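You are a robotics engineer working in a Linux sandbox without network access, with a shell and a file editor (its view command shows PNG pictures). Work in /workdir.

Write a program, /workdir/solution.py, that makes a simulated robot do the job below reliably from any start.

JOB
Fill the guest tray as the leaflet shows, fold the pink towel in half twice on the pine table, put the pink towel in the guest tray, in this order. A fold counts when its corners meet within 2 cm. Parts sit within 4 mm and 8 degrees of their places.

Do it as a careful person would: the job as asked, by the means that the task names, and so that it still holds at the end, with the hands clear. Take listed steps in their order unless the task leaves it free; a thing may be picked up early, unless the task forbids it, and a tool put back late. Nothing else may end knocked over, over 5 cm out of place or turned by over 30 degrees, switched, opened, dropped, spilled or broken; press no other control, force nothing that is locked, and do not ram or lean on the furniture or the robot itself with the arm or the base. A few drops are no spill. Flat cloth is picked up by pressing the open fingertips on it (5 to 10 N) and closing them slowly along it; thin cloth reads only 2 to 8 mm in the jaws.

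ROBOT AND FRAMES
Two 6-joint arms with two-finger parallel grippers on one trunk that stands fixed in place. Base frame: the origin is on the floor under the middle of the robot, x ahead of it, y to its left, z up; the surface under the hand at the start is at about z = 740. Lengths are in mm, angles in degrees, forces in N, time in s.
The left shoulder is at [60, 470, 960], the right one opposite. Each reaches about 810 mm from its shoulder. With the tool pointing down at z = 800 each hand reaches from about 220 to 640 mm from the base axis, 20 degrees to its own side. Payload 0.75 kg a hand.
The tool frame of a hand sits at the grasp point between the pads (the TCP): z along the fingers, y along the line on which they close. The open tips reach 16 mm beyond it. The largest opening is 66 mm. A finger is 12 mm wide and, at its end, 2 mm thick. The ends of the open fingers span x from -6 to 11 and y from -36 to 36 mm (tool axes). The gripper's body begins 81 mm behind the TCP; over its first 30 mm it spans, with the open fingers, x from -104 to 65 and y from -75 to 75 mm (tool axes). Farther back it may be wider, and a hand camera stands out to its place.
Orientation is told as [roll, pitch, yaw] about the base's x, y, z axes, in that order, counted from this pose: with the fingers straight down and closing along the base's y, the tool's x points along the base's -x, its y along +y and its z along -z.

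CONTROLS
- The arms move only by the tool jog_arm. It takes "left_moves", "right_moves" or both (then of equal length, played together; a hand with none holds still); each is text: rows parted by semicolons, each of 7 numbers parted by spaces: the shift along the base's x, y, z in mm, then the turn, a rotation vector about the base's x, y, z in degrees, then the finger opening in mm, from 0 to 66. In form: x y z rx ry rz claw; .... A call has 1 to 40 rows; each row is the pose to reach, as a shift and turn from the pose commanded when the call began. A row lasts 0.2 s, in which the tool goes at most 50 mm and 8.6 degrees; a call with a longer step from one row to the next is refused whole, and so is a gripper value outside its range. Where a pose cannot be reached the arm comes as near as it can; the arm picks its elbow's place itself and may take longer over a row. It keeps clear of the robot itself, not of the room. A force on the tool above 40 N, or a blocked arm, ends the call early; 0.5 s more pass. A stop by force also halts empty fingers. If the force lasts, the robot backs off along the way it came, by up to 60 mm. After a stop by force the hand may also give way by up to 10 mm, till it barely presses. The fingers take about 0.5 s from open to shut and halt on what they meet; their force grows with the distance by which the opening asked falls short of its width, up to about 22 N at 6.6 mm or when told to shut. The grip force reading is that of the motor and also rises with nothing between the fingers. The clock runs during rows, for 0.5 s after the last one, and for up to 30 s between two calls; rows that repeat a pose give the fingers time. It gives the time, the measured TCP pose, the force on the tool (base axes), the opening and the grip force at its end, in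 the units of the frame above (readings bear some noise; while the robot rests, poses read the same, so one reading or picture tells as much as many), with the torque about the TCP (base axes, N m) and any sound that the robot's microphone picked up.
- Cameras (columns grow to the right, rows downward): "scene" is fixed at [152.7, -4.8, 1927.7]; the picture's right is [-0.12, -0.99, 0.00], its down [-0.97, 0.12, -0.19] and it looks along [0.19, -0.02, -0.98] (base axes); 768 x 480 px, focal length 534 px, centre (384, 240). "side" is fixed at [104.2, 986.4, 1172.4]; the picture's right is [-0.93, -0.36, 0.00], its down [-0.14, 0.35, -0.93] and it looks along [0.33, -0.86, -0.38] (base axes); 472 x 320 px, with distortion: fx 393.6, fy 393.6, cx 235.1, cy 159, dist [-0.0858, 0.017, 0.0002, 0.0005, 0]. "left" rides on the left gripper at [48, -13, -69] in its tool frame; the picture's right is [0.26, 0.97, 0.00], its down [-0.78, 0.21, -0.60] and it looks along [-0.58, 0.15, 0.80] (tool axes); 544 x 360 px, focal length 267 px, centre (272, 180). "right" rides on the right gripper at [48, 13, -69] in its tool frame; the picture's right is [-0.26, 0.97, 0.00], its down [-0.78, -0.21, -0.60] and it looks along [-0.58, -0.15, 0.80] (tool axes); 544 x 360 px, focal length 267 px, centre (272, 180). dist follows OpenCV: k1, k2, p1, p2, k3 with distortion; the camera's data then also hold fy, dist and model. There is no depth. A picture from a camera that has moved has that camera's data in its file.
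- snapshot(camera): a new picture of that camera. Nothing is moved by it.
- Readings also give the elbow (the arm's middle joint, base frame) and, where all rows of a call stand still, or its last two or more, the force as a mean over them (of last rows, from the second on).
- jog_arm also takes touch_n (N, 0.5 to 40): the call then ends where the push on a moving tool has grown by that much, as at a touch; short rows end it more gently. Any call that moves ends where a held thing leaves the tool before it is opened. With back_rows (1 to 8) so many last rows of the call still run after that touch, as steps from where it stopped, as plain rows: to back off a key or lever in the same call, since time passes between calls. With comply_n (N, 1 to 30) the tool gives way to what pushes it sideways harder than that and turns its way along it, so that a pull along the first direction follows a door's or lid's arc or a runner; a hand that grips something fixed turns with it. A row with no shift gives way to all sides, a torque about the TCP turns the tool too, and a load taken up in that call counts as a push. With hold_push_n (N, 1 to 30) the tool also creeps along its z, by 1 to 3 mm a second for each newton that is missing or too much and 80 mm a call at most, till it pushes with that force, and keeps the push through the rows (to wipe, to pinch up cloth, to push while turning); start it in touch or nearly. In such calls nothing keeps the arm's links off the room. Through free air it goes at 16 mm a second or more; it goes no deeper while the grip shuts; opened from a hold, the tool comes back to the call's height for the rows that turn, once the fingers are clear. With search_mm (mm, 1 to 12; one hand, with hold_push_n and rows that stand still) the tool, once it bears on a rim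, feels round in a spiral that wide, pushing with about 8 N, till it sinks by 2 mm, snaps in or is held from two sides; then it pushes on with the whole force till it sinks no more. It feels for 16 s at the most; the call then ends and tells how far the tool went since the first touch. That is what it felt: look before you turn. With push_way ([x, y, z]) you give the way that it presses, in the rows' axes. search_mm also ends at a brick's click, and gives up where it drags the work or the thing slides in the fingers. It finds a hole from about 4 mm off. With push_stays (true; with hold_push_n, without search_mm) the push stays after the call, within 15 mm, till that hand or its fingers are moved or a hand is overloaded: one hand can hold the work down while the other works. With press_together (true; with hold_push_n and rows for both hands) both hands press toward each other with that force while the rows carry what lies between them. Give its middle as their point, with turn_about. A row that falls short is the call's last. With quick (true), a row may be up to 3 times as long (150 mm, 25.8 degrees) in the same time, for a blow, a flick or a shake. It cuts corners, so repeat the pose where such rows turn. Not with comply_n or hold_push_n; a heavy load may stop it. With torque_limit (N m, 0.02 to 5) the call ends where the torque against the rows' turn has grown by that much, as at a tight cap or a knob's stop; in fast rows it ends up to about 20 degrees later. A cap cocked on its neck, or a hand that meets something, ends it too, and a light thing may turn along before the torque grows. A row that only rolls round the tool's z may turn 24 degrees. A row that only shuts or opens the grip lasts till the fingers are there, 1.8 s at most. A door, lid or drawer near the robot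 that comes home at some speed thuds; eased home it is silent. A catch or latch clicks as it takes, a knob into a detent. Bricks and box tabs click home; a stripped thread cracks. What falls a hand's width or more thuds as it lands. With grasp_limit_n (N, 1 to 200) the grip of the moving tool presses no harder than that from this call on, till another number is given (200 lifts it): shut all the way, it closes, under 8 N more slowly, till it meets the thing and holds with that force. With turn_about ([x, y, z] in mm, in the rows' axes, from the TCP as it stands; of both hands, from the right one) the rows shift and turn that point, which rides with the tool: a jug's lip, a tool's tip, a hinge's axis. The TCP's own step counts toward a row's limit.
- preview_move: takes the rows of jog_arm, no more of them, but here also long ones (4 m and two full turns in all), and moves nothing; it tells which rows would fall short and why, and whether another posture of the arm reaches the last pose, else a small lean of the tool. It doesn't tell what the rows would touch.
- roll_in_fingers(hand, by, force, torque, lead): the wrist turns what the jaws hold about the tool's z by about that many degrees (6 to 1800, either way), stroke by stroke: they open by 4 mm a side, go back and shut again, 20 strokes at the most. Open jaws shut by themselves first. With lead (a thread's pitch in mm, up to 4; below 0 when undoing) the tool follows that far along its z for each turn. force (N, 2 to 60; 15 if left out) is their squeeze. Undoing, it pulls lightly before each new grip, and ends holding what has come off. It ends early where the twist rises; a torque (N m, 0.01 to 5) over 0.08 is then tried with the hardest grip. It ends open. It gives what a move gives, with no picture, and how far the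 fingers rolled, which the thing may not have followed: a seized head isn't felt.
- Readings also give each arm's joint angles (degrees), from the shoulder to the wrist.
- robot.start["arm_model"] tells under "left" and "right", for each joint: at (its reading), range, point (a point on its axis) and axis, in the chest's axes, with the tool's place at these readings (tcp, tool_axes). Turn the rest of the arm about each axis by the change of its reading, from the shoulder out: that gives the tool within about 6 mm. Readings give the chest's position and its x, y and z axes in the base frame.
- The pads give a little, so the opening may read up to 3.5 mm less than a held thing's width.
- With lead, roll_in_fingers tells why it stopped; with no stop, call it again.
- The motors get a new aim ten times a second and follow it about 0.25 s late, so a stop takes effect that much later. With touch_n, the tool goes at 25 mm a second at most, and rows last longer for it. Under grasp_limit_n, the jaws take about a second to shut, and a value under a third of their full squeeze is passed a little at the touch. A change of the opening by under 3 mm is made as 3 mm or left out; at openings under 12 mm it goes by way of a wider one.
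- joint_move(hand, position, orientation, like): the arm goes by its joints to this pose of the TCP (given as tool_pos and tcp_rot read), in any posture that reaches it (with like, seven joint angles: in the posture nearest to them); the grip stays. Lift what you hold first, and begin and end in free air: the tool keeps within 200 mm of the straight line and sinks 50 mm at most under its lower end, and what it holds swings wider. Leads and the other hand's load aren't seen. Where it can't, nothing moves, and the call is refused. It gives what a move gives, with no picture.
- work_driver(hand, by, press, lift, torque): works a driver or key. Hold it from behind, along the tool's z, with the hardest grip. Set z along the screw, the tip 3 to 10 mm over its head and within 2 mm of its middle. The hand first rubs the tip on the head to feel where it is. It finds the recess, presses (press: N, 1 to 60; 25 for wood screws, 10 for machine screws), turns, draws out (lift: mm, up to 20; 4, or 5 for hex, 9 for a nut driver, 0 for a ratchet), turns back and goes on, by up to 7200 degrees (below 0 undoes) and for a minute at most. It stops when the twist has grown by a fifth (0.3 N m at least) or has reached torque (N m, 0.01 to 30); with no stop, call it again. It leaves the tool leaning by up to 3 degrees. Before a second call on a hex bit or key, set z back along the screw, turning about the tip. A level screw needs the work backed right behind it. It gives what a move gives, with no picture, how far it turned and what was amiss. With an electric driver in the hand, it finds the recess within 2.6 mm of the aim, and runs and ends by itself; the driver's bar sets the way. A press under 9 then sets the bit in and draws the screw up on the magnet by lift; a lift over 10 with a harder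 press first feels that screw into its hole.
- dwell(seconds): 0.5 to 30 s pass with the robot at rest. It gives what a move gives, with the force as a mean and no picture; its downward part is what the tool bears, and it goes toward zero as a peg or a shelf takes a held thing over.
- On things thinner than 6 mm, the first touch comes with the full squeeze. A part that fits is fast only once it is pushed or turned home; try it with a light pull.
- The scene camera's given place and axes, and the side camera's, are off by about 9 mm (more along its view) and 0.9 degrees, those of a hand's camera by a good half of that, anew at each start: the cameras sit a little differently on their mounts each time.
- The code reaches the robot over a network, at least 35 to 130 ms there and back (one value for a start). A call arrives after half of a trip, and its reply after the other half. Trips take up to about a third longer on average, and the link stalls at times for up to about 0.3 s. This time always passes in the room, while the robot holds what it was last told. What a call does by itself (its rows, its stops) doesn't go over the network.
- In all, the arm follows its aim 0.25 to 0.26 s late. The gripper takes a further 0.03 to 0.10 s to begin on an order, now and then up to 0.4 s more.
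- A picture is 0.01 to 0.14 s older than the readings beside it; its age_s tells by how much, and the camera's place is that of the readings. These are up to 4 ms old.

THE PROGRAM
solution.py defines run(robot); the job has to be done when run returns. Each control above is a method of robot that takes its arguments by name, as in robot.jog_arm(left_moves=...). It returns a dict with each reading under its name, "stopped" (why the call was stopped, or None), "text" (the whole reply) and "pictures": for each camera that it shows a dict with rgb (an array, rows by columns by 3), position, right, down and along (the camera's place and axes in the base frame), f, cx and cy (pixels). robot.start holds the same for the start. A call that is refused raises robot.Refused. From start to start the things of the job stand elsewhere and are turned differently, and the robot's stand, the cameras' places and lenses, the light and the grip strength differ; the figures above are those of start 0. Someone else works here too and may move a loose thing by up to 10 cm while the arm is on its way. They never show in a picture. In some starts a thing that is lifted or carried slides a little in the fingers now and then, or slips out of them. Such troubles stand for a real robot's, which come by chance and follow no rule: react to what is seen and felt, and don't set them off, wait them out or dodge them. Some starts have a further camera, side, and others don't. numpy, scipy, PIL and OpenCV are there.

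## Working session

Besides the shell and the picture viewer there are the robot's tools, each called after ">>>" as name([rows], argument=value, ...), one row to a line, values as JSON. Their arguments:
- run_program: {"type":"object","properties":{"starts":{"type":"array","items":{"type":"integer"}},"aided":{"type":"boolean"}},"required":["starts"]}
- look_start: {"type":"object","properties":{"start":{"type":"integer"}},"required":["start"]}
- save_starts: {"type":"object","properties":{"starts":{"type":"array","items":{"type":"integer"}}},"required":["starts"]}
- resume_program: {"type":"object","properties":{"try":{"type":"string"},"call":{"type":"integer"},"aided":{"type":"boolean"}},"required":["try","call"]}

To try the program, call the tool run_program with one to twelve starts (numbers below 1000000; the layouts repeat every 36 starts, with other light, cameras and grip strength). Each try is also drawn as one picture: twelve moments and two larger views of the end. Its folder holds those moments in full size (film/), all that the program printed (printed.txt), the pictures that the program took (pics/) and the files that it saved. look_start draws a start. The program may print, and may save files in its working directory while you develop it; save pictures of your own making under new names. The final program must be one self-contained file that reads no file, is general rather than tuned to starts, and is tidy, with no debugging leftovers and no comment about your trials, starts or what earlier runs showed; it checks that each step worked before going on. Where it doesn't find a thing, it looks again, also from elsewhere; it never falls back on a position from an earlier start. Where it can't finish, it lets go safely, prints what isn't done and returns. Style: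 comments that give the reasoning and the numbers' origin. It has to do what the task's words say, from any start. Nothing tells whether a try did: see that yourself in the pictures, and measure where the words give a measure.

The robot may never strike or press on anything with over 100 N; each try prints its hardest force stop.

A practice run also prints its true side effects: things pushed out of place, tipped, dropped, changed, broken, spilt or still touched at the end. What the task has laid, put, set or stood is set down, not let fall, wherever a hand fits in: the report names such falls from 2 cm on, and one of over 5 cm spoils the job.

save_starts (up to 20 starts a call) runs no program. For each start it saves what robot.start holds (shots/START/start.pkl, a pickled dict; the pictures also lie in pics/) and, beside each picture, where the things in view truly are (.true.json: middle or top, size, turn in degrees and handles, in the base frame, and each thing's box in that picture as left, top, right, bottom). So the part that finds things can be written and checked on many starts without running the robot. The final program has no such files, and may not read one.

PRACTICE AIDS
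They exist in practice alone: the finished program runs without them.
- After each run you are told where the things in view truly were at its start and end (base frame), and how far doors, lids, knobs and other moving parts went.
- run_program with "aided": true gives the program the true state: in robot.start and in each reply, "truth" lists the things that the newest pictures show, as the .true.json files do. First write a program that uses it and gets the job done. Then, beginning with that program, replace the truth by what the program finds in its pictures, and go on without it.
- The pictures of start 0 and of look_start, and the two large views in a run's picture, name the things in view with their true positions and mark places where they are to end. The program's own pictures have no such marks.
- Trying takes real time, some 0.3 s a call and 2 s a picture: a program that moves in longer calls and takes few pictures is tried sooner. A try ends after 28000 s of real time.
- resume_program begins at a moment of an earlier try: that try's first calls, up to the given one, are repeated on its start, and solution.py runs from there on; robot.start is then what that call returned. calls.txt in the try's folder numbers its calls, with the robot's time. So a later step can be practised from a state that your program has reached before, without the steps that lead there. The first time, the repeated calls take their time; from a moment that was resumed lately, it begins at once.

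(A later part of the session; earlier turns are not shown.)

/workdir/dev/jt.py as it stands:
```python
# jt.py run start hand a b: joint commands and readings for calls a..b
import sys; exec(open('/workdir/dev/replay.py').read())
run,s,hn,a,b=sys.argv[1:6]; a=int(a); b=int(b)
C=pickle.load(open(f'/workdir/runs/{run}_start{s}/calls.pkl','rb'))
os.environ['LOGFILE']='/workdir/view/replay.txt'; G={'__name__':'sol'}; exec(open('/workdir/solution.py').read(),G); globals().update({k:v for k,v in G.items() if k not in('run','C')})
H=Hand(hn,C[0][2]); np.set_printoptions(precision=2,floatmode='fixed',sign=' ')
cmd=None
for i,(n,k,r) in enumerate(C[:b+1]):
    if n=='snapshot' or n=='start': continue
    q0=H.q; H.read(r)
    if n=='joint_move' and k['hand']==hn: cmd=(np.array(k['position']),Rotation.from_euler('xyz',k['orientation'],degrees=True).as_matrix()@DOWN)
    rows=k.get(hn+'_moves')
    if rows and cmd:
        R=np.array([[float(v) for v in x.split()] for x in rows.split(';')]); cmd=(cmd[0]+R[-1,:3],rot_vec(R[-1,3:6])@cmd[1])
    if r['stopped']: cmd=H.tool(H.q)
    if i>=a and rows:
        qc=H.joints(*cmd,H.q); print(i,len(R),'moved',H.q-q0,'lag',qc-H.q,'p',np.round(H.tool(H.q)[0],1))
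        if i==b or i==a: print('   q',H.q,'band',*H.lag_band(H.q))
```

View /workdir/view/a.png

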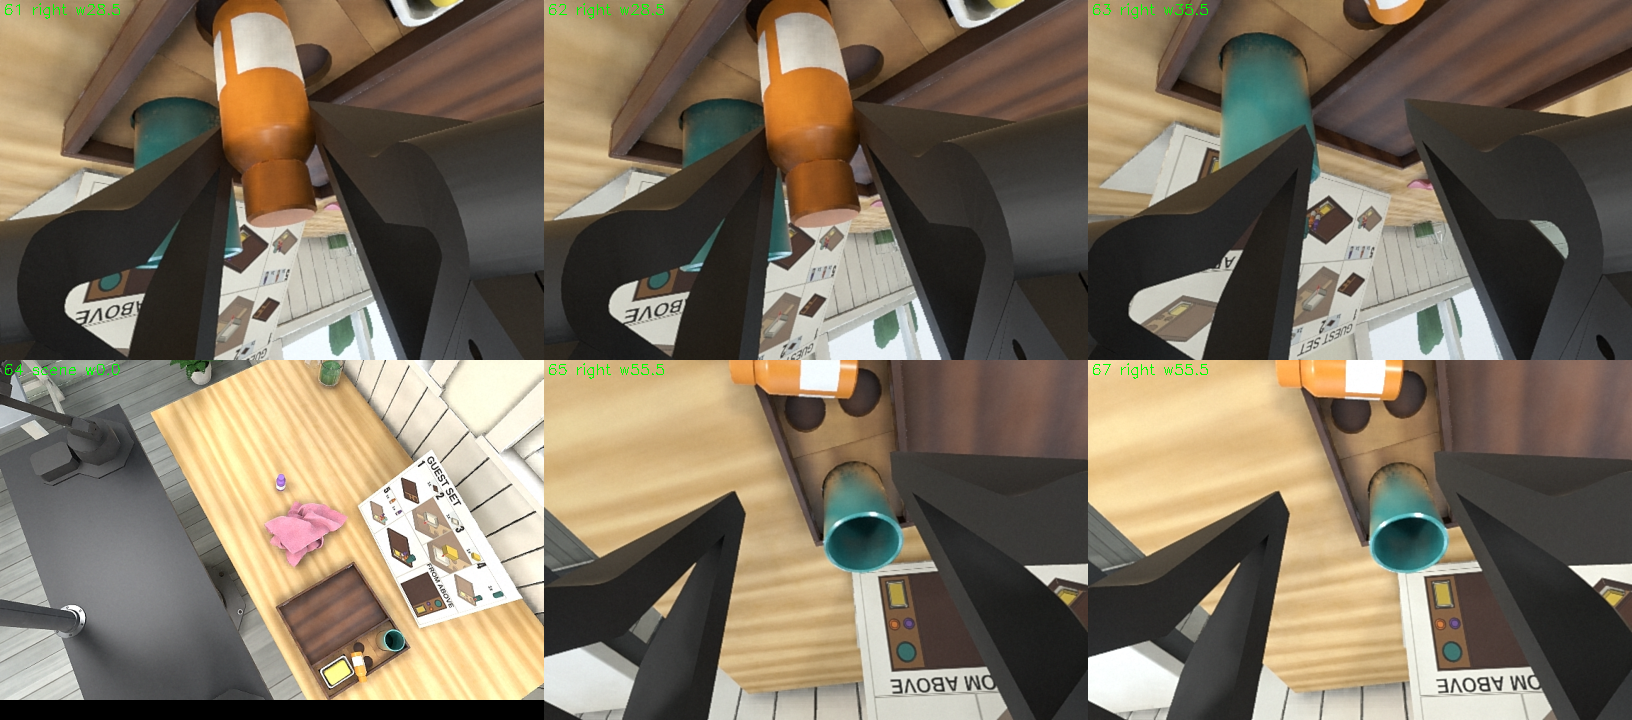

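```bash
cd /workdir && python3 dev/jt.py 016 9 right 156 163 | cut -c1-170;  awk '/LOOK 58 /{p=1} /LOOK 64 /{p=0} p' runs/016_start9/log.txt | grep -v "soap\|lotion"
```

```text
156 28 moved [ -84.84  -42.68   76.05   43.32    1.15 -112.29] lag [-0.20  0.06 -0.79  0.29  0.14 -0.55] p [ 460.40 -510.00  838.50]
   q [ -20.28   19.16  116.58   45.14   45.71 -107.06] band [-0.17 -2.21 -0.60 -0.17 -0.33 -0.12] [ 0.17 -0.24  0.18  0.17  0.02  0.20]
158 3 moved [-1.85  3.65  2.30  7.71 -0.81 -8.95] lag [-0.23  0.05 -0.10  0.50 -0.22 -0.36] p [ 452.70 -508.50  814.00]
160 5 moved [-0.07 -0.05 -1.44  0.47  0.25 -0.23] lag [-0.26  0.03 -0.89  0.24 -0.01 -0.33] p [ 462.50 -511.70  820.50]
161 5 moved [-0.06  0.15  1.42 -0.10  0.35 -0.37] lag [-0.20  0.01 -0.14  0.23 -0.16  0.01] p [ 452.20 -507.30  814.50]
162 5 moved [-0.12 -0.15 -1.77 -0.22  0.13  0.57] lag [-0.06  0.00 -0.58  0.32 -0.43 -0.21] p [ 463.10 -512.70  821.90]
163 6 moved [-0.17  0.99  1.85  2.14 -1.17 -2.31] lag [ 0.24  1.10  0.11 -0.03 -0.66 -0.34] p [ 455.10 -509.80  809.90]
   q [ -22.55   23.75  118.94   55.14   44.48 -118.34] band [-0.17 -2.26 -0.60 -0.17 -0.33 -0.12] [ 0.17 -0.25  0.18  0.17  0.02  0.20]
LOOK 58 right t=214.3 call 149
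   fit guest shampoo True 89/91/91 chi 0.9 sd 0.32 err [-1.   3.5 -0.1] tilt 0.2/0
LOOK 59 right t=221.3 call 155
   fit guest shampoo True 60/83/118 chi 0.6 sd 0.33 err [-0.6  4.5  0.6] tilt 0.5/0
   hold 28.5 [ 0.4 -0.1  0. ] [ 0.2  0.1 -0.6]
LOOK 60 right t=228.9 call 157
   fit guest tray True 70/71/248 chi 1.7 sd 0.31 err [-1.4  2.8 -0.1] yaw -0.0 tilt 0.1/0
   fit guest shampoo False 44/78/118 chi 0.4 sd 0.47 
   fit guest shampoo True 60/84/118 chi 1.4 sd 0.72 err [-3.1  1.7 -3.8] tilt 4.3/1
   hold 28.5 [-1.6 -4.  -4.4] [-0.3  3.1  0.3]
LOOK 61 right t=230.4 call 159
   fit guest tray True 63/71/281 chi 0.8 sd 0.42 err [-1.4  2.9 -0.1] yaw -0.1 tilt 0.1/0
   fit tumbler False 19/22/70 chi 1.6 sd 0.69 
   fit guest shampoo True 67/89/118 chi 0.1 sd 0.70 err [-3.2  1.4 -3.5] tilt 0.9/3
   hold 28.5 [-0.1 -0.3  0. ] [-0.   0.4  0.1]
   above [ 6.8 -3.7 14.1]
LOOK 62 right t=237.2 call 164
   fit guest tray True 71/76/280 chi 0.5 sd 0.44 err [-1.5  2.7 -0.1] yaw -0.0 tilt 0.1/0
   fit tumbler False 16/18/70 chi 1.4 sd 0.66 
   fit guest shampoo True 59/80/118 chi 0.1 sd 0.72 err [-3.4  0.6 -4.3] tilt 0.3/4
   hold 28.5 [-0.1 -0.1  0. ] [0.1 0.1 0.3]
   down [-1.7  0.7  2.3] 0.0
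LOOK 63 right t=240.4 call 167
   fit guest tray True 54/67/189 chi 0.7 sd 0.35 err [-1.4  2.7 -0.1] yaw -0.1 tilt 0.1/0
   fit tumbler False 15/23/70 chi 1.4 sd 0.39 
   released [-1.7  0.7  2.2]
```

```bash
cd /workdir; ls; wc -l src/*.py dev/*
```

```text
__pycache__
dev
pics
runs
shots
solution.py
src
start0
view
   332 src/10_motion.py
    74 src/20_shapes.py
   479 src/30_vision.py
   152 src/40_table.py
   348 src/50_parts.py
    58 dev/base.py
     3 dev/brief.sh
     3 dev/build.sh
    16 dev/cal_dish.py
    16 dev/cal_dish2.py
    20 dev/cal_tray.py
    22 dev/cal_tray2.py
    22 dev/col.py
    19 dev/col2.py
     4 dev/ed.py
    15 dev/endcheck.py
    36 dev/exp1.py
    22 dev/exp2.py
     8 dev/exp3.py
     6 dev/exp4.py
    22 dev/exp5.py
    11 dev/fits.py
    46 dev/hooks.py
    18 dev/jt.py
    28 dev/jt2.py
     9 dev/jt3.py
    18 dev/leaf.py
     9 dev/mont.py
     9 dev/mv.py
    19 dev/off.py
    13 dev/pics.py
    36 dev/replay.py
    13 dev/rp.py
     8 dev/sl.py
    23 dev/t1.py
    24 dev/t10.py
    10 dev/t11.py
    19 dev/t12.py
    15 dev/t13.py
    16 dev/t14.py
    11 dev/t15.py
    20 dev/t16.py
     9 dev/t17.py
     8 dev/t18.py
    23 dev/t19.py
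    34 dev/t2.py
    14 dev/t20.py
    12 dev/t3.py
     8 dev/t4.py
    11 dev/t5.py
    11 dev/t6.py
    31 dev/t7.py
    10 dev/t8.py
    12 dev/t9.py
    11 dev/tile.py
    76 dev/vis.py
  2322 total
```

```bash
cd /workdir; cat src/00*.py src/10_motion.py
```

```text
import copy
import itertools

import cv2
import numpy as np
from scipy import ndimage, optimize
from scipy.spatial import ConvexHull
from scipy.spatial.transform import Rotation

TABLE_Z = 740.0
UP = np.array([0.0, 0.0, 1.0])


class Failed(Exception):
    """A step that did not work out; the message says which."""


# --------------------------------------------------------------------------
# Geometry and kinematics
# --------------------------------------------------------------------------

DOWN = np.diag([-1.0, 1.0, -1.0])    # tool axes at roll = pitch = yaw = 0
# Link sizes, read off robot.start["arm_model"].
UPPER_ARM = np.array([60.0, 0.0, 300.0])
FOREARM = 300.0
WRIST_TO_TCP = 199.7
TIP = 16.0                           # the fingertips reach this far past the TCP
OPEN = 66.0


def unit(v):
    v = np.asarray(v, float)
    return v / (np.linalg.norm(v, axis=-1, keepdims=True) + 1e-12)


def norm(v):
    return float(np.linalg.norm(v))


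def wrap(angle, period=360.0):
    return (angle + period / 2) % period - period / 2


def heading(v):
    return float(np.degrees(np.arctan2(v[1], v[0])))


def toward(angle):
    a = np.radians(angle)
    return np.array([np.cos(a), np.sin(a), 0.0])


def at_height(p, z):
    return np.array([p[0], p[1], z], float)


def rot_z(angle):
    c, s = np.cos(np.radians(angle)), np.sin(np.radians(angle))
    return np.array([[c, -s, 0], [s, c, 0], [0, 0, 1]])


def rot_y(angle):
    c, s = np.cos(np.radians(angle)), np.sin(np.radians(angle))
    return np.array([[c, 0, s], [0, 1, 0], [-s, 0, c]])


def rot_vec(v):
    return cv2.Rodrigues(np.radians(np.asarray(v, float)))[0]


def turn_between(a, b):
    """Rotation vector in degrees, base axes, that takes axes a to axes b."""
    return Rotation.from_matrix(b @ a.T).as_rotvec(degrees=True)


def tool_axes(yaw, tilt=0.0, spin=0.0):
    """Fingers lean by tilt toward the heading yaw. Without spin they close
    level, across that heading, and the hand's camera looks along it."""
    return rot_z(yaw) @ rot_y(-tilt) @ rot_z(spin) @ DOWN


class Hand:
    """One arm: its kinematics, what has been learnt about its errors, and
    its latest readings."""

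    def __init__(self, name, start):
        self.name = name
        self.side = 1 if name == "left" else -1
        self.shoulder = (np.array(start["arm_model"][name]["point"][1])
                         + start["chest position"])
        self.zero = np.zeros(6)          # true joint angles minus read ones
        self.shift = np.zeros(3)         # the shoulder's true place minus the told one
        self.lag = np.zeros(6)           # commanded joint angles minus read ones
        self.lag_bias = np.zeros((2, 6))
        self.forward = np.ones(6, int)   # the way that each joint last went
        self.extra = np.zeros(6)         # the lag that lag_band did not foresee, last time in free air
        self.opening = OPEN              # as commanded
        self.lag_known = False           # false once a call has been cut short
        self.read(start)

    def read(self, reply):
        axes = Rotation.from_euler("xyz", reply[self.name + "_tcp_rot"], degrees=True).as_matrix() @ DOWN
        rough = np.delete(reply[self.name + "_joint angles"], 2)
        # The tool's pose is told more finely than the joints, except with the arm straight.
        fine = self.joints(reply[self.name + "_tool_pos"] + self.shift, axes, rough)
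        self.q = fine if fine is not None and np.abs(fine - rough).max() < 1 else rough
        self.width = reply[self.name + "_width"]
        self.force = np.array(reply[self.name + "_contact_force"])

    def chain(self, q):
        """Elbow, wrist, TCP and tool axes at the joint angles q."""
        axes = rot_z(-self.side * q[0]) @ rot_y(q[1])
        elbow = self.shoulder + axes @ UPPER_ARM
        axes = axes @ rot_y(q[2])
        wrist = elbow + FOREARM * axes[:, 2]
        axes = axes @ rot_z(-self.side * q[3]) @ rot_y(q[4]) @ rot_z(-self.side * q[5])
        return elbow, wrist, wrist + WRIST_TO_TCP * axes[:, 2], axes

    def tool(self, q):
        return self.chain(q)[2:]

    def joints(self, p, axes, like=None):
        """Joint angles for a tool pose, elbow up, or None beyond the reach."""
        w = np.asarray(p) - WRIST_TO_TCP * axes[:, 2] - self.shoulder
        d, upper = norm(w), norm(UPPER_ARM)
        if not 60 < d < upper + FOREARM:
            return None
        aim = np.degrees(np.arctan2(norm(w[:2]), w[2]))
        lift = aim - np.degrees(np.arccos((upper ** 2 + d * d - FOREARM ** 2) / (2 * upper * d))
                                + np.arctan2(UPPER_ARM[0], UPPER_ARM[2]))
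        fore = aim + np.degrees(np.arccos((FOREARM ** 2 + d * d - upper ** 2) / (2 * FOREARM * d)))
        m = (rot_z(heading(w)) @ rot_y(fore)).T @ axes
        roll, pitch = heading(m[:, 2]), np.degrees(np.arccos(np.clip(m[2, 2], -1, 1)))
        spin = heading(((rot_z(roll) @ rot_y(pitch)).T @ m)[:, 0])
        s = -self.side
        q = np.array([s * heading(w), lift, fore - lift, s * roll, pitch, s * spin])
        if like is not None and abs(wrap(q[3] - like[3])) > 90:
            q[3:] = wrap(q[3] + 180), -q[4], wrap(q[5] + 180)    # the mirrored wrist
        return q

    def can_reach(self, p, axes):
        """Within the joint ranges of arm_model by a margin, and off the
        straight elbow and straight wrist, where small moves need large turns."""
        q = self.joints(p, axes)
        if q is None:
            return False
        q = q - self.zero
        return bool(-45 < q[1] < 66 and 42 < q[2] < 160 and abs(q[3]) < 100
                    and 10 < q[4] < 120 and abs(q[5]) < 168)

    def can_pass(self, p, axes):
        """Whether rows may lead through this pose. Near a straight wrist the arm would flip over."""
        q = self.joints(p, axes)
        return q is None or bool(q[2] < 165 and abs(q[3]) < 110 and q[4] > 9)

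    def leaned(self, p, axes):
        """These tool axes, leant away from the shoulder no more than it takes
        to bring p within reach. The wrist then comes up to 200 mm nearer."""
        outward = unit(np.asarray(p) - self.shoulder)
        pivot = unit(np.cross(axes[:, 2], outward))
        for angle in np.arange(0, np.degrees(np.arccos(np.clip(axes[:, 2] @ outward, -1, 1))) + 1):
            leant = rot_vec(angle * pivot) @ axes
            q = self.joints(p, leant)
            if q is not None and q[1] - self.zero[1] < 67.5 and q[2] > 39:
                return leant
        raise Failed("the %s hand cannot reach %s" % (self.name, np.round(p)))

    def pose(self):
        """Where the TCP truly is, and the tool's axes."""
        return self.tool(self.q + self.zero)

    @property
    def place(self):
        return self.pose()[0]

    @property
    def axes(self):
        return self.pose()[1]

    def bearing(self, p):
        return heading(np.asarray(p)[:2] - self.shoulder[:2])

    def between(self, a, b, t):
        """A fraction t of the way from pose a to pose b. The tool turns the
        way round that keeps the wrist off its stop, which lies straight back."""
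        first, last = (wrap(heading(axes[:, 1]) - 90 - self.bearing(p)) + self.bearing(p) for p, axes in (a[:2], b[:2]))
        rest = turn_between(rot_z(last - first) @ a[1], b[1])
        return a[0] + t * (b[0] - a[0]), rot_vec(t * rest) @ rot_z(t * (last - first)) @ a[1]

    def lag_band(self, q):
        """Command minus angle at which each joint slides backward (row 0) and
        forward (row 1). Measured by stepping the joints to and fro; the
        shoulder's share grows with the lever of the arm's weight."""
        elbow, wrist = self.chain(q)[:2]
        lever = norm((elbow - self.shoulder)[:2]) + norm((wrist - self.shoulder)[:2])
        return self.lag_bias + [[-0.17, -0.5 - 0.0033 * lever, -0.6, -0.17, -0.33, -0.12],
                                [0.17, 0.3 - 0.00103 * lever, 0.18, 0.17, 0.02, 0.2]]


def blend(a, b, t):
    """The pose a fraction t of the straight way from pose a to pose b."""
    return a[0] + t * (np.asarray(b[0]) - a[0]), rot_vec(t * turn_between(a[1], b[1])) @ a[1]


def rows_needed(a, b, step, turn=7.0):
    return max(1, int(np.ceil(max(norm(np.asarray(b[0]) - a[0]) / step, norm(turn_between(a[1], b[1])) / turn))))


class Rig:
    """Moves the hands through true poses and takes pictures."""

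    def __init__(self, robot):
        self.robot = robot
        self.left, self.right = Hand("left", robot.start), Hand("right", robot.start)
        self.hands = (self.left, self.right)
        self.stopped = None

    def note(self, reply):
        for hand in self.hands:
            hand.read(reply)
        self.stopped = reply["stopped"]
        self.time = reply["time"]

    def jump(self, hand, p, axes):
        """Go by the joints to a pose in free air. Unlike the rows, this order
        is absolute, so afterwards the commanded pose is known exactly."""
        command = hand.joints(p, hand.leaned(p, axes)) - hand.zero
        p, axes = hand.tool(command)
        angles = Rotation.from_matrix(axes @ DOWN).as_euler("xyz", degrees=True)
        self.note(self.robot.joint_move(hand=hand.name, position=(p - hand.shift).tolist(),
                                        orientation=angles.tolist(), like=np.insert(command, 2, 0).tolist()))
        hand.lag, hand.lag_known, hand.extra = command - hand.q, not self.stopped, np.zeros(6)

    def play(self, paths, free=True, **options):
        """Run each hand through its list of poses, one pose a row; a third
        entry in a pose sets the opening. Every joint is commanded ahead of
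        its aim by the lag at which it begins to slide, since the dead band
        would otherwise cost up to 25 mm at the tool. `free` says that nothing
        is touched, so that the lag at the end can be learnt from."""
        commands, ends, each = {}, {}, np.arange(6)
        for hand, path in paths.items():
            q, last = hand.q, hand.place
            commands[hand] = [(*hand.tool(q + hand.lag), hand.opening)]
            for pose in path:
                aim = hand.joints(pose[0], hand.leaned(pose[0], pose[1]), q + hand.zero) - hand.zero
                hand.forward = np.where(np.abs(aim - q) > 0.1, aim > q, hand.forward)
                q = np.where(np.abs(aim - q) > 0.1, aim, q)
                hand.extra, last = hand.extra * np.exp(-norm(pose[0] - last) / 200), pose[0]
                command = aim + hand.lag_band(aim)[hand.forward, each] + hand.extra
                commands[hand].append((*hand.tool(command), pose[2] if len(pose) > 2 else commands[hand][-1][2]))
            ends[hand] = (command, np.abs(aim - hand.q) > 1)
        self.send(commands, options)
        for hand, (command, moved) in ends.items():
            hand.lag = command - hand.q
            foreseen = hand.lag_band(hand.q)[hand.forward, each]
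            if options.get("hold_push_n") or self.stopped:
                # The command was cut short and has been set to where the tool is.
                hand.lag, hand.lag_known = np.zeros(6), False
            elif free:
                learnt = 0.2 * moved * np.clip(hand.lag - foreseen, -0.6, 0.6)
                hand.lag_bias[hand.forward, each] += learnt
                hand.extra = np.clip(hand.lag - foreseen - learnt, -1.5, 1.5)

    def send(self, commands, options):
        """Send lists of commanded poses, each beginning with the present one."""
        fine = {hand: poses[:1] for hand, poses in commands.items()}
        stretch = 3 if options.get("quick") else 1
        for k in range(1, len(next(iter(commands.values())))):
            # A row may go 50 mm and 8.6 degrees at most.
            n = max(rows_needed(c[k - 1], c[k], 49 * stretch, 8.4 * stretch) for c in commands.values())
            for hand, c in commands.items():
                fine[hand] += [(*blend(c[k - 1], c[k], i / n), c[k][2]) for i in range(1, n + 1)]
        for first in range(0, len(next(iter(fine.values()))) - 1, 40):
            rows = {}
            for hand, poses in fine.items():
                p0, axes0, _ = poses[first]
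                part = poses[first + 1:first + 41]
                rows[hand.name + "_moves"] = "; ".join(
                    " ".join("%.3f" % v for v in (*(p - p0), *turn_between(axes0, axes), opening))
                    for p, axes, opening in part)
                hand.opening = part[-1][2]
            self.note(self.robot.jog_arm(**rows, **options))
            if self.stopped:
                return

    def move(self, goals, step=35.0, free=True, **options):
        """Move in straight lines through each hand's list of poses, the hands
        in step, by about `step` mm a row, easing into the last pose."""
        paths = {hand: [] for hand in goals}
        last = {hand: hand.pose() for hand in goals}
        legs = len(next(iter(goals.values())))
        for k in range(legs):
            n = max(rows_needed(last[hand], poses[k], step) for hand, poses in goals.items())
            parts = np.arange(1, n + 1) / n
            if k == legs - 1 and max(norm(poses[k][0] - last[hand][0]) for hand, poses in goals.items()) > 12 * n:
                parts = np.insert(parts, n - 1, 1 - 0.3 / n)
            for hand, poses in goals.items():
                paths[hand] += [blend(last[hand], poses[k], t) + tuple(poses[k][2:]) for t in parts]
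                last[hand] = poses[k]
        self.play(paths, free, **options)

    def expect(self, goals):
        """Make sure that the last move ran to its end and got there."""
        if self.stopped:
            raise Failed(self.stopped)
        for hand, pose in goals.items():
            if norm(hand.place - pose[0]) > 25:
                raise Failed("the %s hand fell short of its aim" % hand.name)

    def settle(self, hand, pose, within=1.0, tries=3):
        """Come down onto a pose again until the hand is no further off than
        `within`, or twice that in height. A joint that turns back for a small
        step misses by up to 5 mm, but the same approach repeats to 0.7 mm."""
        aside = 3 * toward(hand.bearing(pose[0]) + 90)
        for _ in range(tries):
            if norm((hand.place - pose[0]) * [1, 1, 0.5]) <= within:
                return
            self.play({hand: [(pose[0] + height * UP + share * aside, pose[1])
                              for height, share in ((14, 1), (16, 1), (9, 0.5), (3, 0), (0, 0))]})

    def grip(self, openings, rows=1, relax=False, **options):
        """Change the openings evenly over some rows. The arms keep their push or,
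        to relax, give it up. The gripper leaves out steps of under 3 mm."""
        commands, ends = {}, {}
        for hand, opening in openings.items():
            ends[hand] = hand.q + (hand.lag_band(hand.q).mean(0) if relax else hand.lag)
            first = np.clip(hand.width if opening > hand.opening else hand.opening, 0, OPEN)
            commands[hand] = [(*hand.tool(hand.q + hand.lag), hand.opening)] + [(*hand.tool(ends[hand]), hand.opening)] * relax
            commands[hand] += [(*hand.tool(ends[hand]), w) for w in np.linspace(first, opening, rows + 1)[1:]]
        self.send(commands, options)
        for hand, command in ends.items():
            hand.lag, hand.lag_known = (np.zeros(6), False) if self.stopped else (command - hand.q, hand.lag_known)cat: 'src/00*.py': No such file or directory
```

```bash
cd /workdir; cat src/20_shapes.py src/40_table.py
```

```text
# --------------------------------------------------------------------------
# The things' shapes, in mm, each about the middle of its foot
# --------------------------------------------------------------------------

def ring(z, half_x, half_y=None, corner=None):
    """Points round a level circle, or round a rectangle with rounded corners."""
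    half_y = half_x if half_y is None else half_y
    corner = half_x if corner is None else corner
    a = np.radians(np.arange(5.625, 360, 11.25))
    return np.stack([np.sign(np.cos(a)) * (half_x - corner) + corner * np.cos(a),
                     np.sign(np.sin(a)) * (half_y - corner) + corner * np.sin(a), np.full(len(a), z)], 1)


class Piece:
    """A convex piece of a thing, whose outline shows as an edge of `colour`.
    The points `cut` close it where the thing goes on, so no edge is sought there."""

    def __init__(self, colour, points, cut=()):
        self.colour = colour
        self.points = np.vstack([*points, *cut])
        self.cut = np.arange(len(self.points)) >= sum(map(len, points))

    def beyond(self, normal, level):
        """What is left of it beyond a plane, or None."""
        depth = self.points @ normal - level
        if depth.min() >= 0 or depth.max() <= 0:
            return self if depth.min() >= 0 else None
        kept, lost = depth > 0, depth <= 0
        t = (depth[kept, None] / (depth[kept, None] - depth[lost]))[..., None]
        crossings = (self.points[kept, None] * (1 - t) + self.points[lost] * t).reshape(-1, 3)
        return Piece(self.colour, [self.points[kept & ~self.cut]], [self.points[kept & self.cut], crossings])


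def bottle(colour):
    # The white label hides the colour below z = 38.
    return [Piece(colour, [ring(56, 15), ring(64, 10.5)], [ring(38, 15)]),
            Piece(colour, [ring(78, 10.5), ring(79, 9.7)], [ring(64, 10.5)])]


def finger_section(side, width, back):
    """The corners of a finger's cross-section so far back from its tip, in
    tool axes. It is a wedge; the slopes come from its outline at five openings."""
    return np.array([[x, side * (width / 2 + y), TIP - back]
                     for x in (-2.5 - 0.365 * back, 7.5 + 0.193 * back) for y in (0.1 * back, 1.6 + 0.447 * back)])


def finger_pair(width):
    return [Piece("dark", [finger_section(side, width, 0)], [finger_section(side, width, 30)]) for side in (-1, 1)]


# The tray's pockets: middle, then half sizes and corner radius. They are cut into a board at z = 12.
BOARD_Z, POCKET_Z, TRAY_HEIGHT = 12.0, 5.0, 24.0
TRAY_HALF = np.array([140.0, 146.0])
POCKETS = {"soap dish": ((-78.0, -95.9), (44.4, 30.1, 0.5)), "tumbler": ((89.8, -95.9), (28.5,)),
           "guest shampoo": ((11.9, -117.5), (16.5,)), "guest lotion": ((11.9, -74.4), (16.5,))}
# The two compartments inside the walls: the middle of each one's floor, and its half sizes.
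BOARD = (np.array([0.0, -95.5, BOARD_Z]), np.array([131.5, 42.0]))
TOWEL_BAY = (np.array([0.0, 47.0, POCKET_Z]), np.array([133.0, 92.0]))

SHAPES = {
    "guest tray": [Piece("dark", [ring(z, *TRAY_HALF, 0.5) for z in (0, TRAY_HEIGHT)])]
    + [Piece("dark", [ring(BOARD_Z, *size) + [*middle, 0]]) for middle, size in POCKETS.values()],
    "soap dish": [Piece("white", [ring(20, 42.5, 28, 8.6), ring(19, 43, 28.5, 9.1)], [ring(10, 42.5, 28, 8.6)])],
    "guest soap": [Piece("yellow", [ring(z, 33 - k, 20 - k, 6 - k) for z, k in ((0, 4), (1.2, 1.2), (4, 0), (20, 0), (22.8, 1.2), (24, 4))])],
    # The tumbler's lower wall mirrors the wood and is no use.
    "tumbler": [Piece("teal", [ring(87.5, 28)], [ring(65, 27.5)])],
    "guest shampoo": bottle("orange"),
    "guest lotion": bottle("purple"),
}
# Each thing as one convex solid that stands on z = 0.
SOLIDS = {name: np.vstack([piece.points for piece in pieces] + [pieces[0].points * [1, 1, 0]])
          for name, pieces in SHAPES.items()}


# --------------------------------------------------------------------------
# The table: what stands on it, and how the hands get about above it
# --------------------------------------------------------------------------

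CELL = 4.0
CORNER = np.array([120.0, -800.0])       # of the map, whose rows run along x
GROUND = np.stack(np.meshgrid(CORNER[0] + CELL * np.arange(200), CORNER[1] + CELL * np.arange(400), [TABLE_Z],
                              indexing="ij"), -1)[:, :, 0]
HEAP_HEIGHT, LEAFLET_HEIGHT = 65.0, 270.0


def cells(points):
    """The map's (row, column) under each point."""
    return tuple(np.clip(((points[..., :2] - CORNER) / CELL).round().astype(int), 0, np.array(GROUND.shape[:2]) - 1).T)


def hull_mask(rows, columns):
    mask = np.zeros(GROUND.shape[:2], np.uint8)
    return cv2.fillConvexPoly(mask, cv2.convexHull(np.stack([columns, rows], 1).astype(np.int32)), 1) > 0


def gripper_points(hand, width):
    """Points all over the gripper, in tool axes: the fingers, the underside
    of the body as the robot's description gives it, and the camera."""
    fingers = [finger_section(side, width, back) for side in (-1, 1) for back in (0, 8, 16, 25, 35, 50, 65, 80, 97)]
    body = [[x, y, -81] for x in np.linspace(-104, 65, 12) for y in np.linspace(-75, 75, 11) if abs(y) < 35 or abs(x) < 45]
    camera = np.array(list(itertools.product((-16, 0, 16), repeat=3))) + [54, -14 * hand.side, -74]
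    return np.vstack(fingers + [body, camera, ring(-120, 55)[::2], ring(-160, 50)[::2]])


class Table:
    """Keeps a map of heights and moves the hands clear of it."""

    def __init__(self, robot):
        self.rig = Rig(robot)
        self.world = World(self.rig)
        self.things = self.world.things
        self.tray = self.things["guest tray"]
        self.top = self.towel = self.leaflet = np.zeros(GROUND.shape[:2], bool)

    def heights(self, without=(), margin=8.0):
        """The height of what is in the way at each cell, widened by a margin."""
        heights = np.maximum(self.towel * HEAP_HEIGHT, self.leaflet * LEAFLET_HEIGHT)
        for thing in self.things.values():
            if thing.local is not None and thing not in without and not thing.holder:
                own = hull_mask(*cells(thing.corners())) * (thing.corners()[:, 2].max() - TABLE_Z)
                for middle, half in (BOARD, TOWEL_BAY) if thing is self.tray else ():
                    own[hull_mask(*cells((ring(0, *half, 1) + middle) @ thing.local[1].T + thing.place))] = middle[2]
                heights = np.maximum(heights, own)
        size = 2 * int(margin / CELL) + 1
        return TABLE_Z + cv2.dilate(heights, cv2.getStructuringElement(cv2.MORPH_ELLIPSE, (size, size)))

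    def bulk(self, hand):
        """The gripper and what it holds, as points in tool axes."""
        held = [thing.solid @ thing.local[1].T + thing.local[0] for thing in self.things.values() if thing.holder is hand]
        return np.vstack([gripper_points(hand, hand.width)] + held)

    @staticmethod
    def clearance(points, pose, heights):
        points = points @ pose[1].T + pose[0]
        return (points[:, 2] - heights[cells(points)]).min()

    def route(self, hand, goal, clear, heights):
        """Three poses on one level that lead to over the goal. The level is as
        low as is safe, and a load goes round tall things, so that it falls least if it slips."""
        points, start = self.bulk(hand), hand.pose()
        half = hand.between(start, goal, 0.5)

        def through(via):
            poses = [blend(a, b, t) for a, b in ((start, via), (via, goal)) for t in np.linspace(0, 1, 25)]
            level = max(pose[0][2] + clear - self.clearance(points, pose, heights) for pose in poses)
            poses = [raised(pose, max(0, level - pose[0][2])) for pose in poses]
            awkward = sum(not hand.can_pass(*pose) for pose in poses[2:-2:3])
            return level + 0.1 * (norm(via[0] - start[0]) + norm(goal[0] - via[0])) + 1000 * awkward, [poses[0], poses[25], poses[-1]]

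        routes = [through(half)]
        if routes[0][0] > 1500 or any(thing.holder is hand for thing in self.things.values()):
            spots = GROUND[::10, ::10][ndimage.binary_erosion(self.top, iterations=8)[::10, ::10]] + (half[0][2] - TABLE_Z) * UP
            routes += [through((spot, half[1])) for spot in spots
                       if norm(spot - half[0]) < 0.6 * norm(goal[0] - start[0]) and hand.can_reach(spot, half[1])]
        return min(routes, key=lambda route: route[0])[1]

    def travel(self, goals, clear=15.0, step=40.0):
        """Bring each hand to its pose: straight up, across, and straight down."""
        heights = self.heights(margin=16)
        self.rig.move({hand: self.route(hand, goal, clear, heights) + [goal] for hand, goal in goals.items()}, step)
        self.rig.expect(goals)

    def park(self, *hands):
        """Beside the shoulders, where the arms hide nothing from the scene camera."""
        goals = {hand: (np.array([230, 630 * hand.side, 1020.0]), tool_axes(20 * hand.side))
                 for hand in hands or self.rig.hands}
        away = {hand: goal for hand, goal in goals.items() if norm(hand.place - goal[0]) > 40}
        if away:
            heights = self.heights(margin=16)
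            self.rig.move({hand: self.route(hand, goal, 40, heights) + [goal] for hand, goal in away.items()}, 48)
        for hand, goal in goals.items():
            if not hand.lag_known or norm(hand.place - goal[0]) > 40 or abs(hand.q[3]) > 90:
                self.rig.jump(hand, *goal)

    def overview(self):
        """Park, and map the table from the scene camera. Returns the view."""
        self.park()
        view = self.world.look("scene")
        uv = view.project(GROUND)
        wood, pink, white = ((sample(view.likeness(colour), uv) > 0.5) & view.within(uv, 0) for colour in ("wood", "pink", "white"))
        self.top = hull_mask(*np.nonzero(blobs(ndimage.binary_opening(wood, iterations=3))[0]))
        self.towel = np.any(blobs(ndimage.binary_opening(pink, iterations=2), 100) + [np.zeros_like(pink)], axis=0)
        # The leaflet is the one white thing on the table of over 100 square centimetres.
        sheets = blobs(ndimage.binary_opening(white & ndimage.binary_erosion(self.top, iterations=3)), 10000 / CELL ** 2)
        self.leaflet = hull_mask(*np.nonzero(sheets[0])) if sheets else np.zeros_like(white)
        return view

    def look_pose(self, hand, target, yaw, tilt, distance):
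        """A pose from which the target shows between the fingers, just beyond their tips."""
        eye, axes = self.world.cameras[hand.name].local
        tool = tool_axes(yaw, tilt)
        return target - tool @ (eye + distance * axes @ unit([0, -0.3, 1])), tool

    def follow(self, view, thing, near=None):
        """Fit a thing where it was, or else find it where it has got to."""
        return thing.local is not None and self.world.fit(view, thing) or self.world.find(view, thing, near)

    def survey(self):
        """Find the things, then let each hand look at them from several sides,
        which tells the filter the arm's errors."""
        rig, world = self.rig, self.world
        for hand in rig.hands:
            rig.jump(hand, at_height(hand.place, max(hand.place[2], 1020)), hand.axes)
        view = self.overview()
        for thing in self.things.values():
            world.find(view, thing)
        parts = [thing.place for thing in self.things.values() if thing is not self.tray and thing.local is not None]
        if self.tray.local is None or not parts:
            raise Failed("the tray and its parts are not to be seen")
        targets = {rig.left: np.mean(parts, axis=0), rig.right: self.tray.place}
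        with_fingers = set()
        for turn, tilt, distance in ((0, 0, 360), (55, 12, 340), (10, -18, 300), (-55, 10, 340), (-10, 32, 330)):
            poses = {hand: self.look_pose(hand, target, hand.bearing(target) + turn * hand.side, tilt, distance)
                     for hand, target in targets.items()}
            self.travel(poses, 50)
            for hand in rig.hands:
                view = world.look(hand.name)
                if hand not in with_fingers and world.find_fingers(view):
                    with_fingers.add(hand)
                for thing in self.things.values():
                    if thing.local is not None:
                        world.fit(view, thing, least=0.35)
        if len(with_fingers) < 2:
            raise Failed("a hand's camera does not show its fingers")
```

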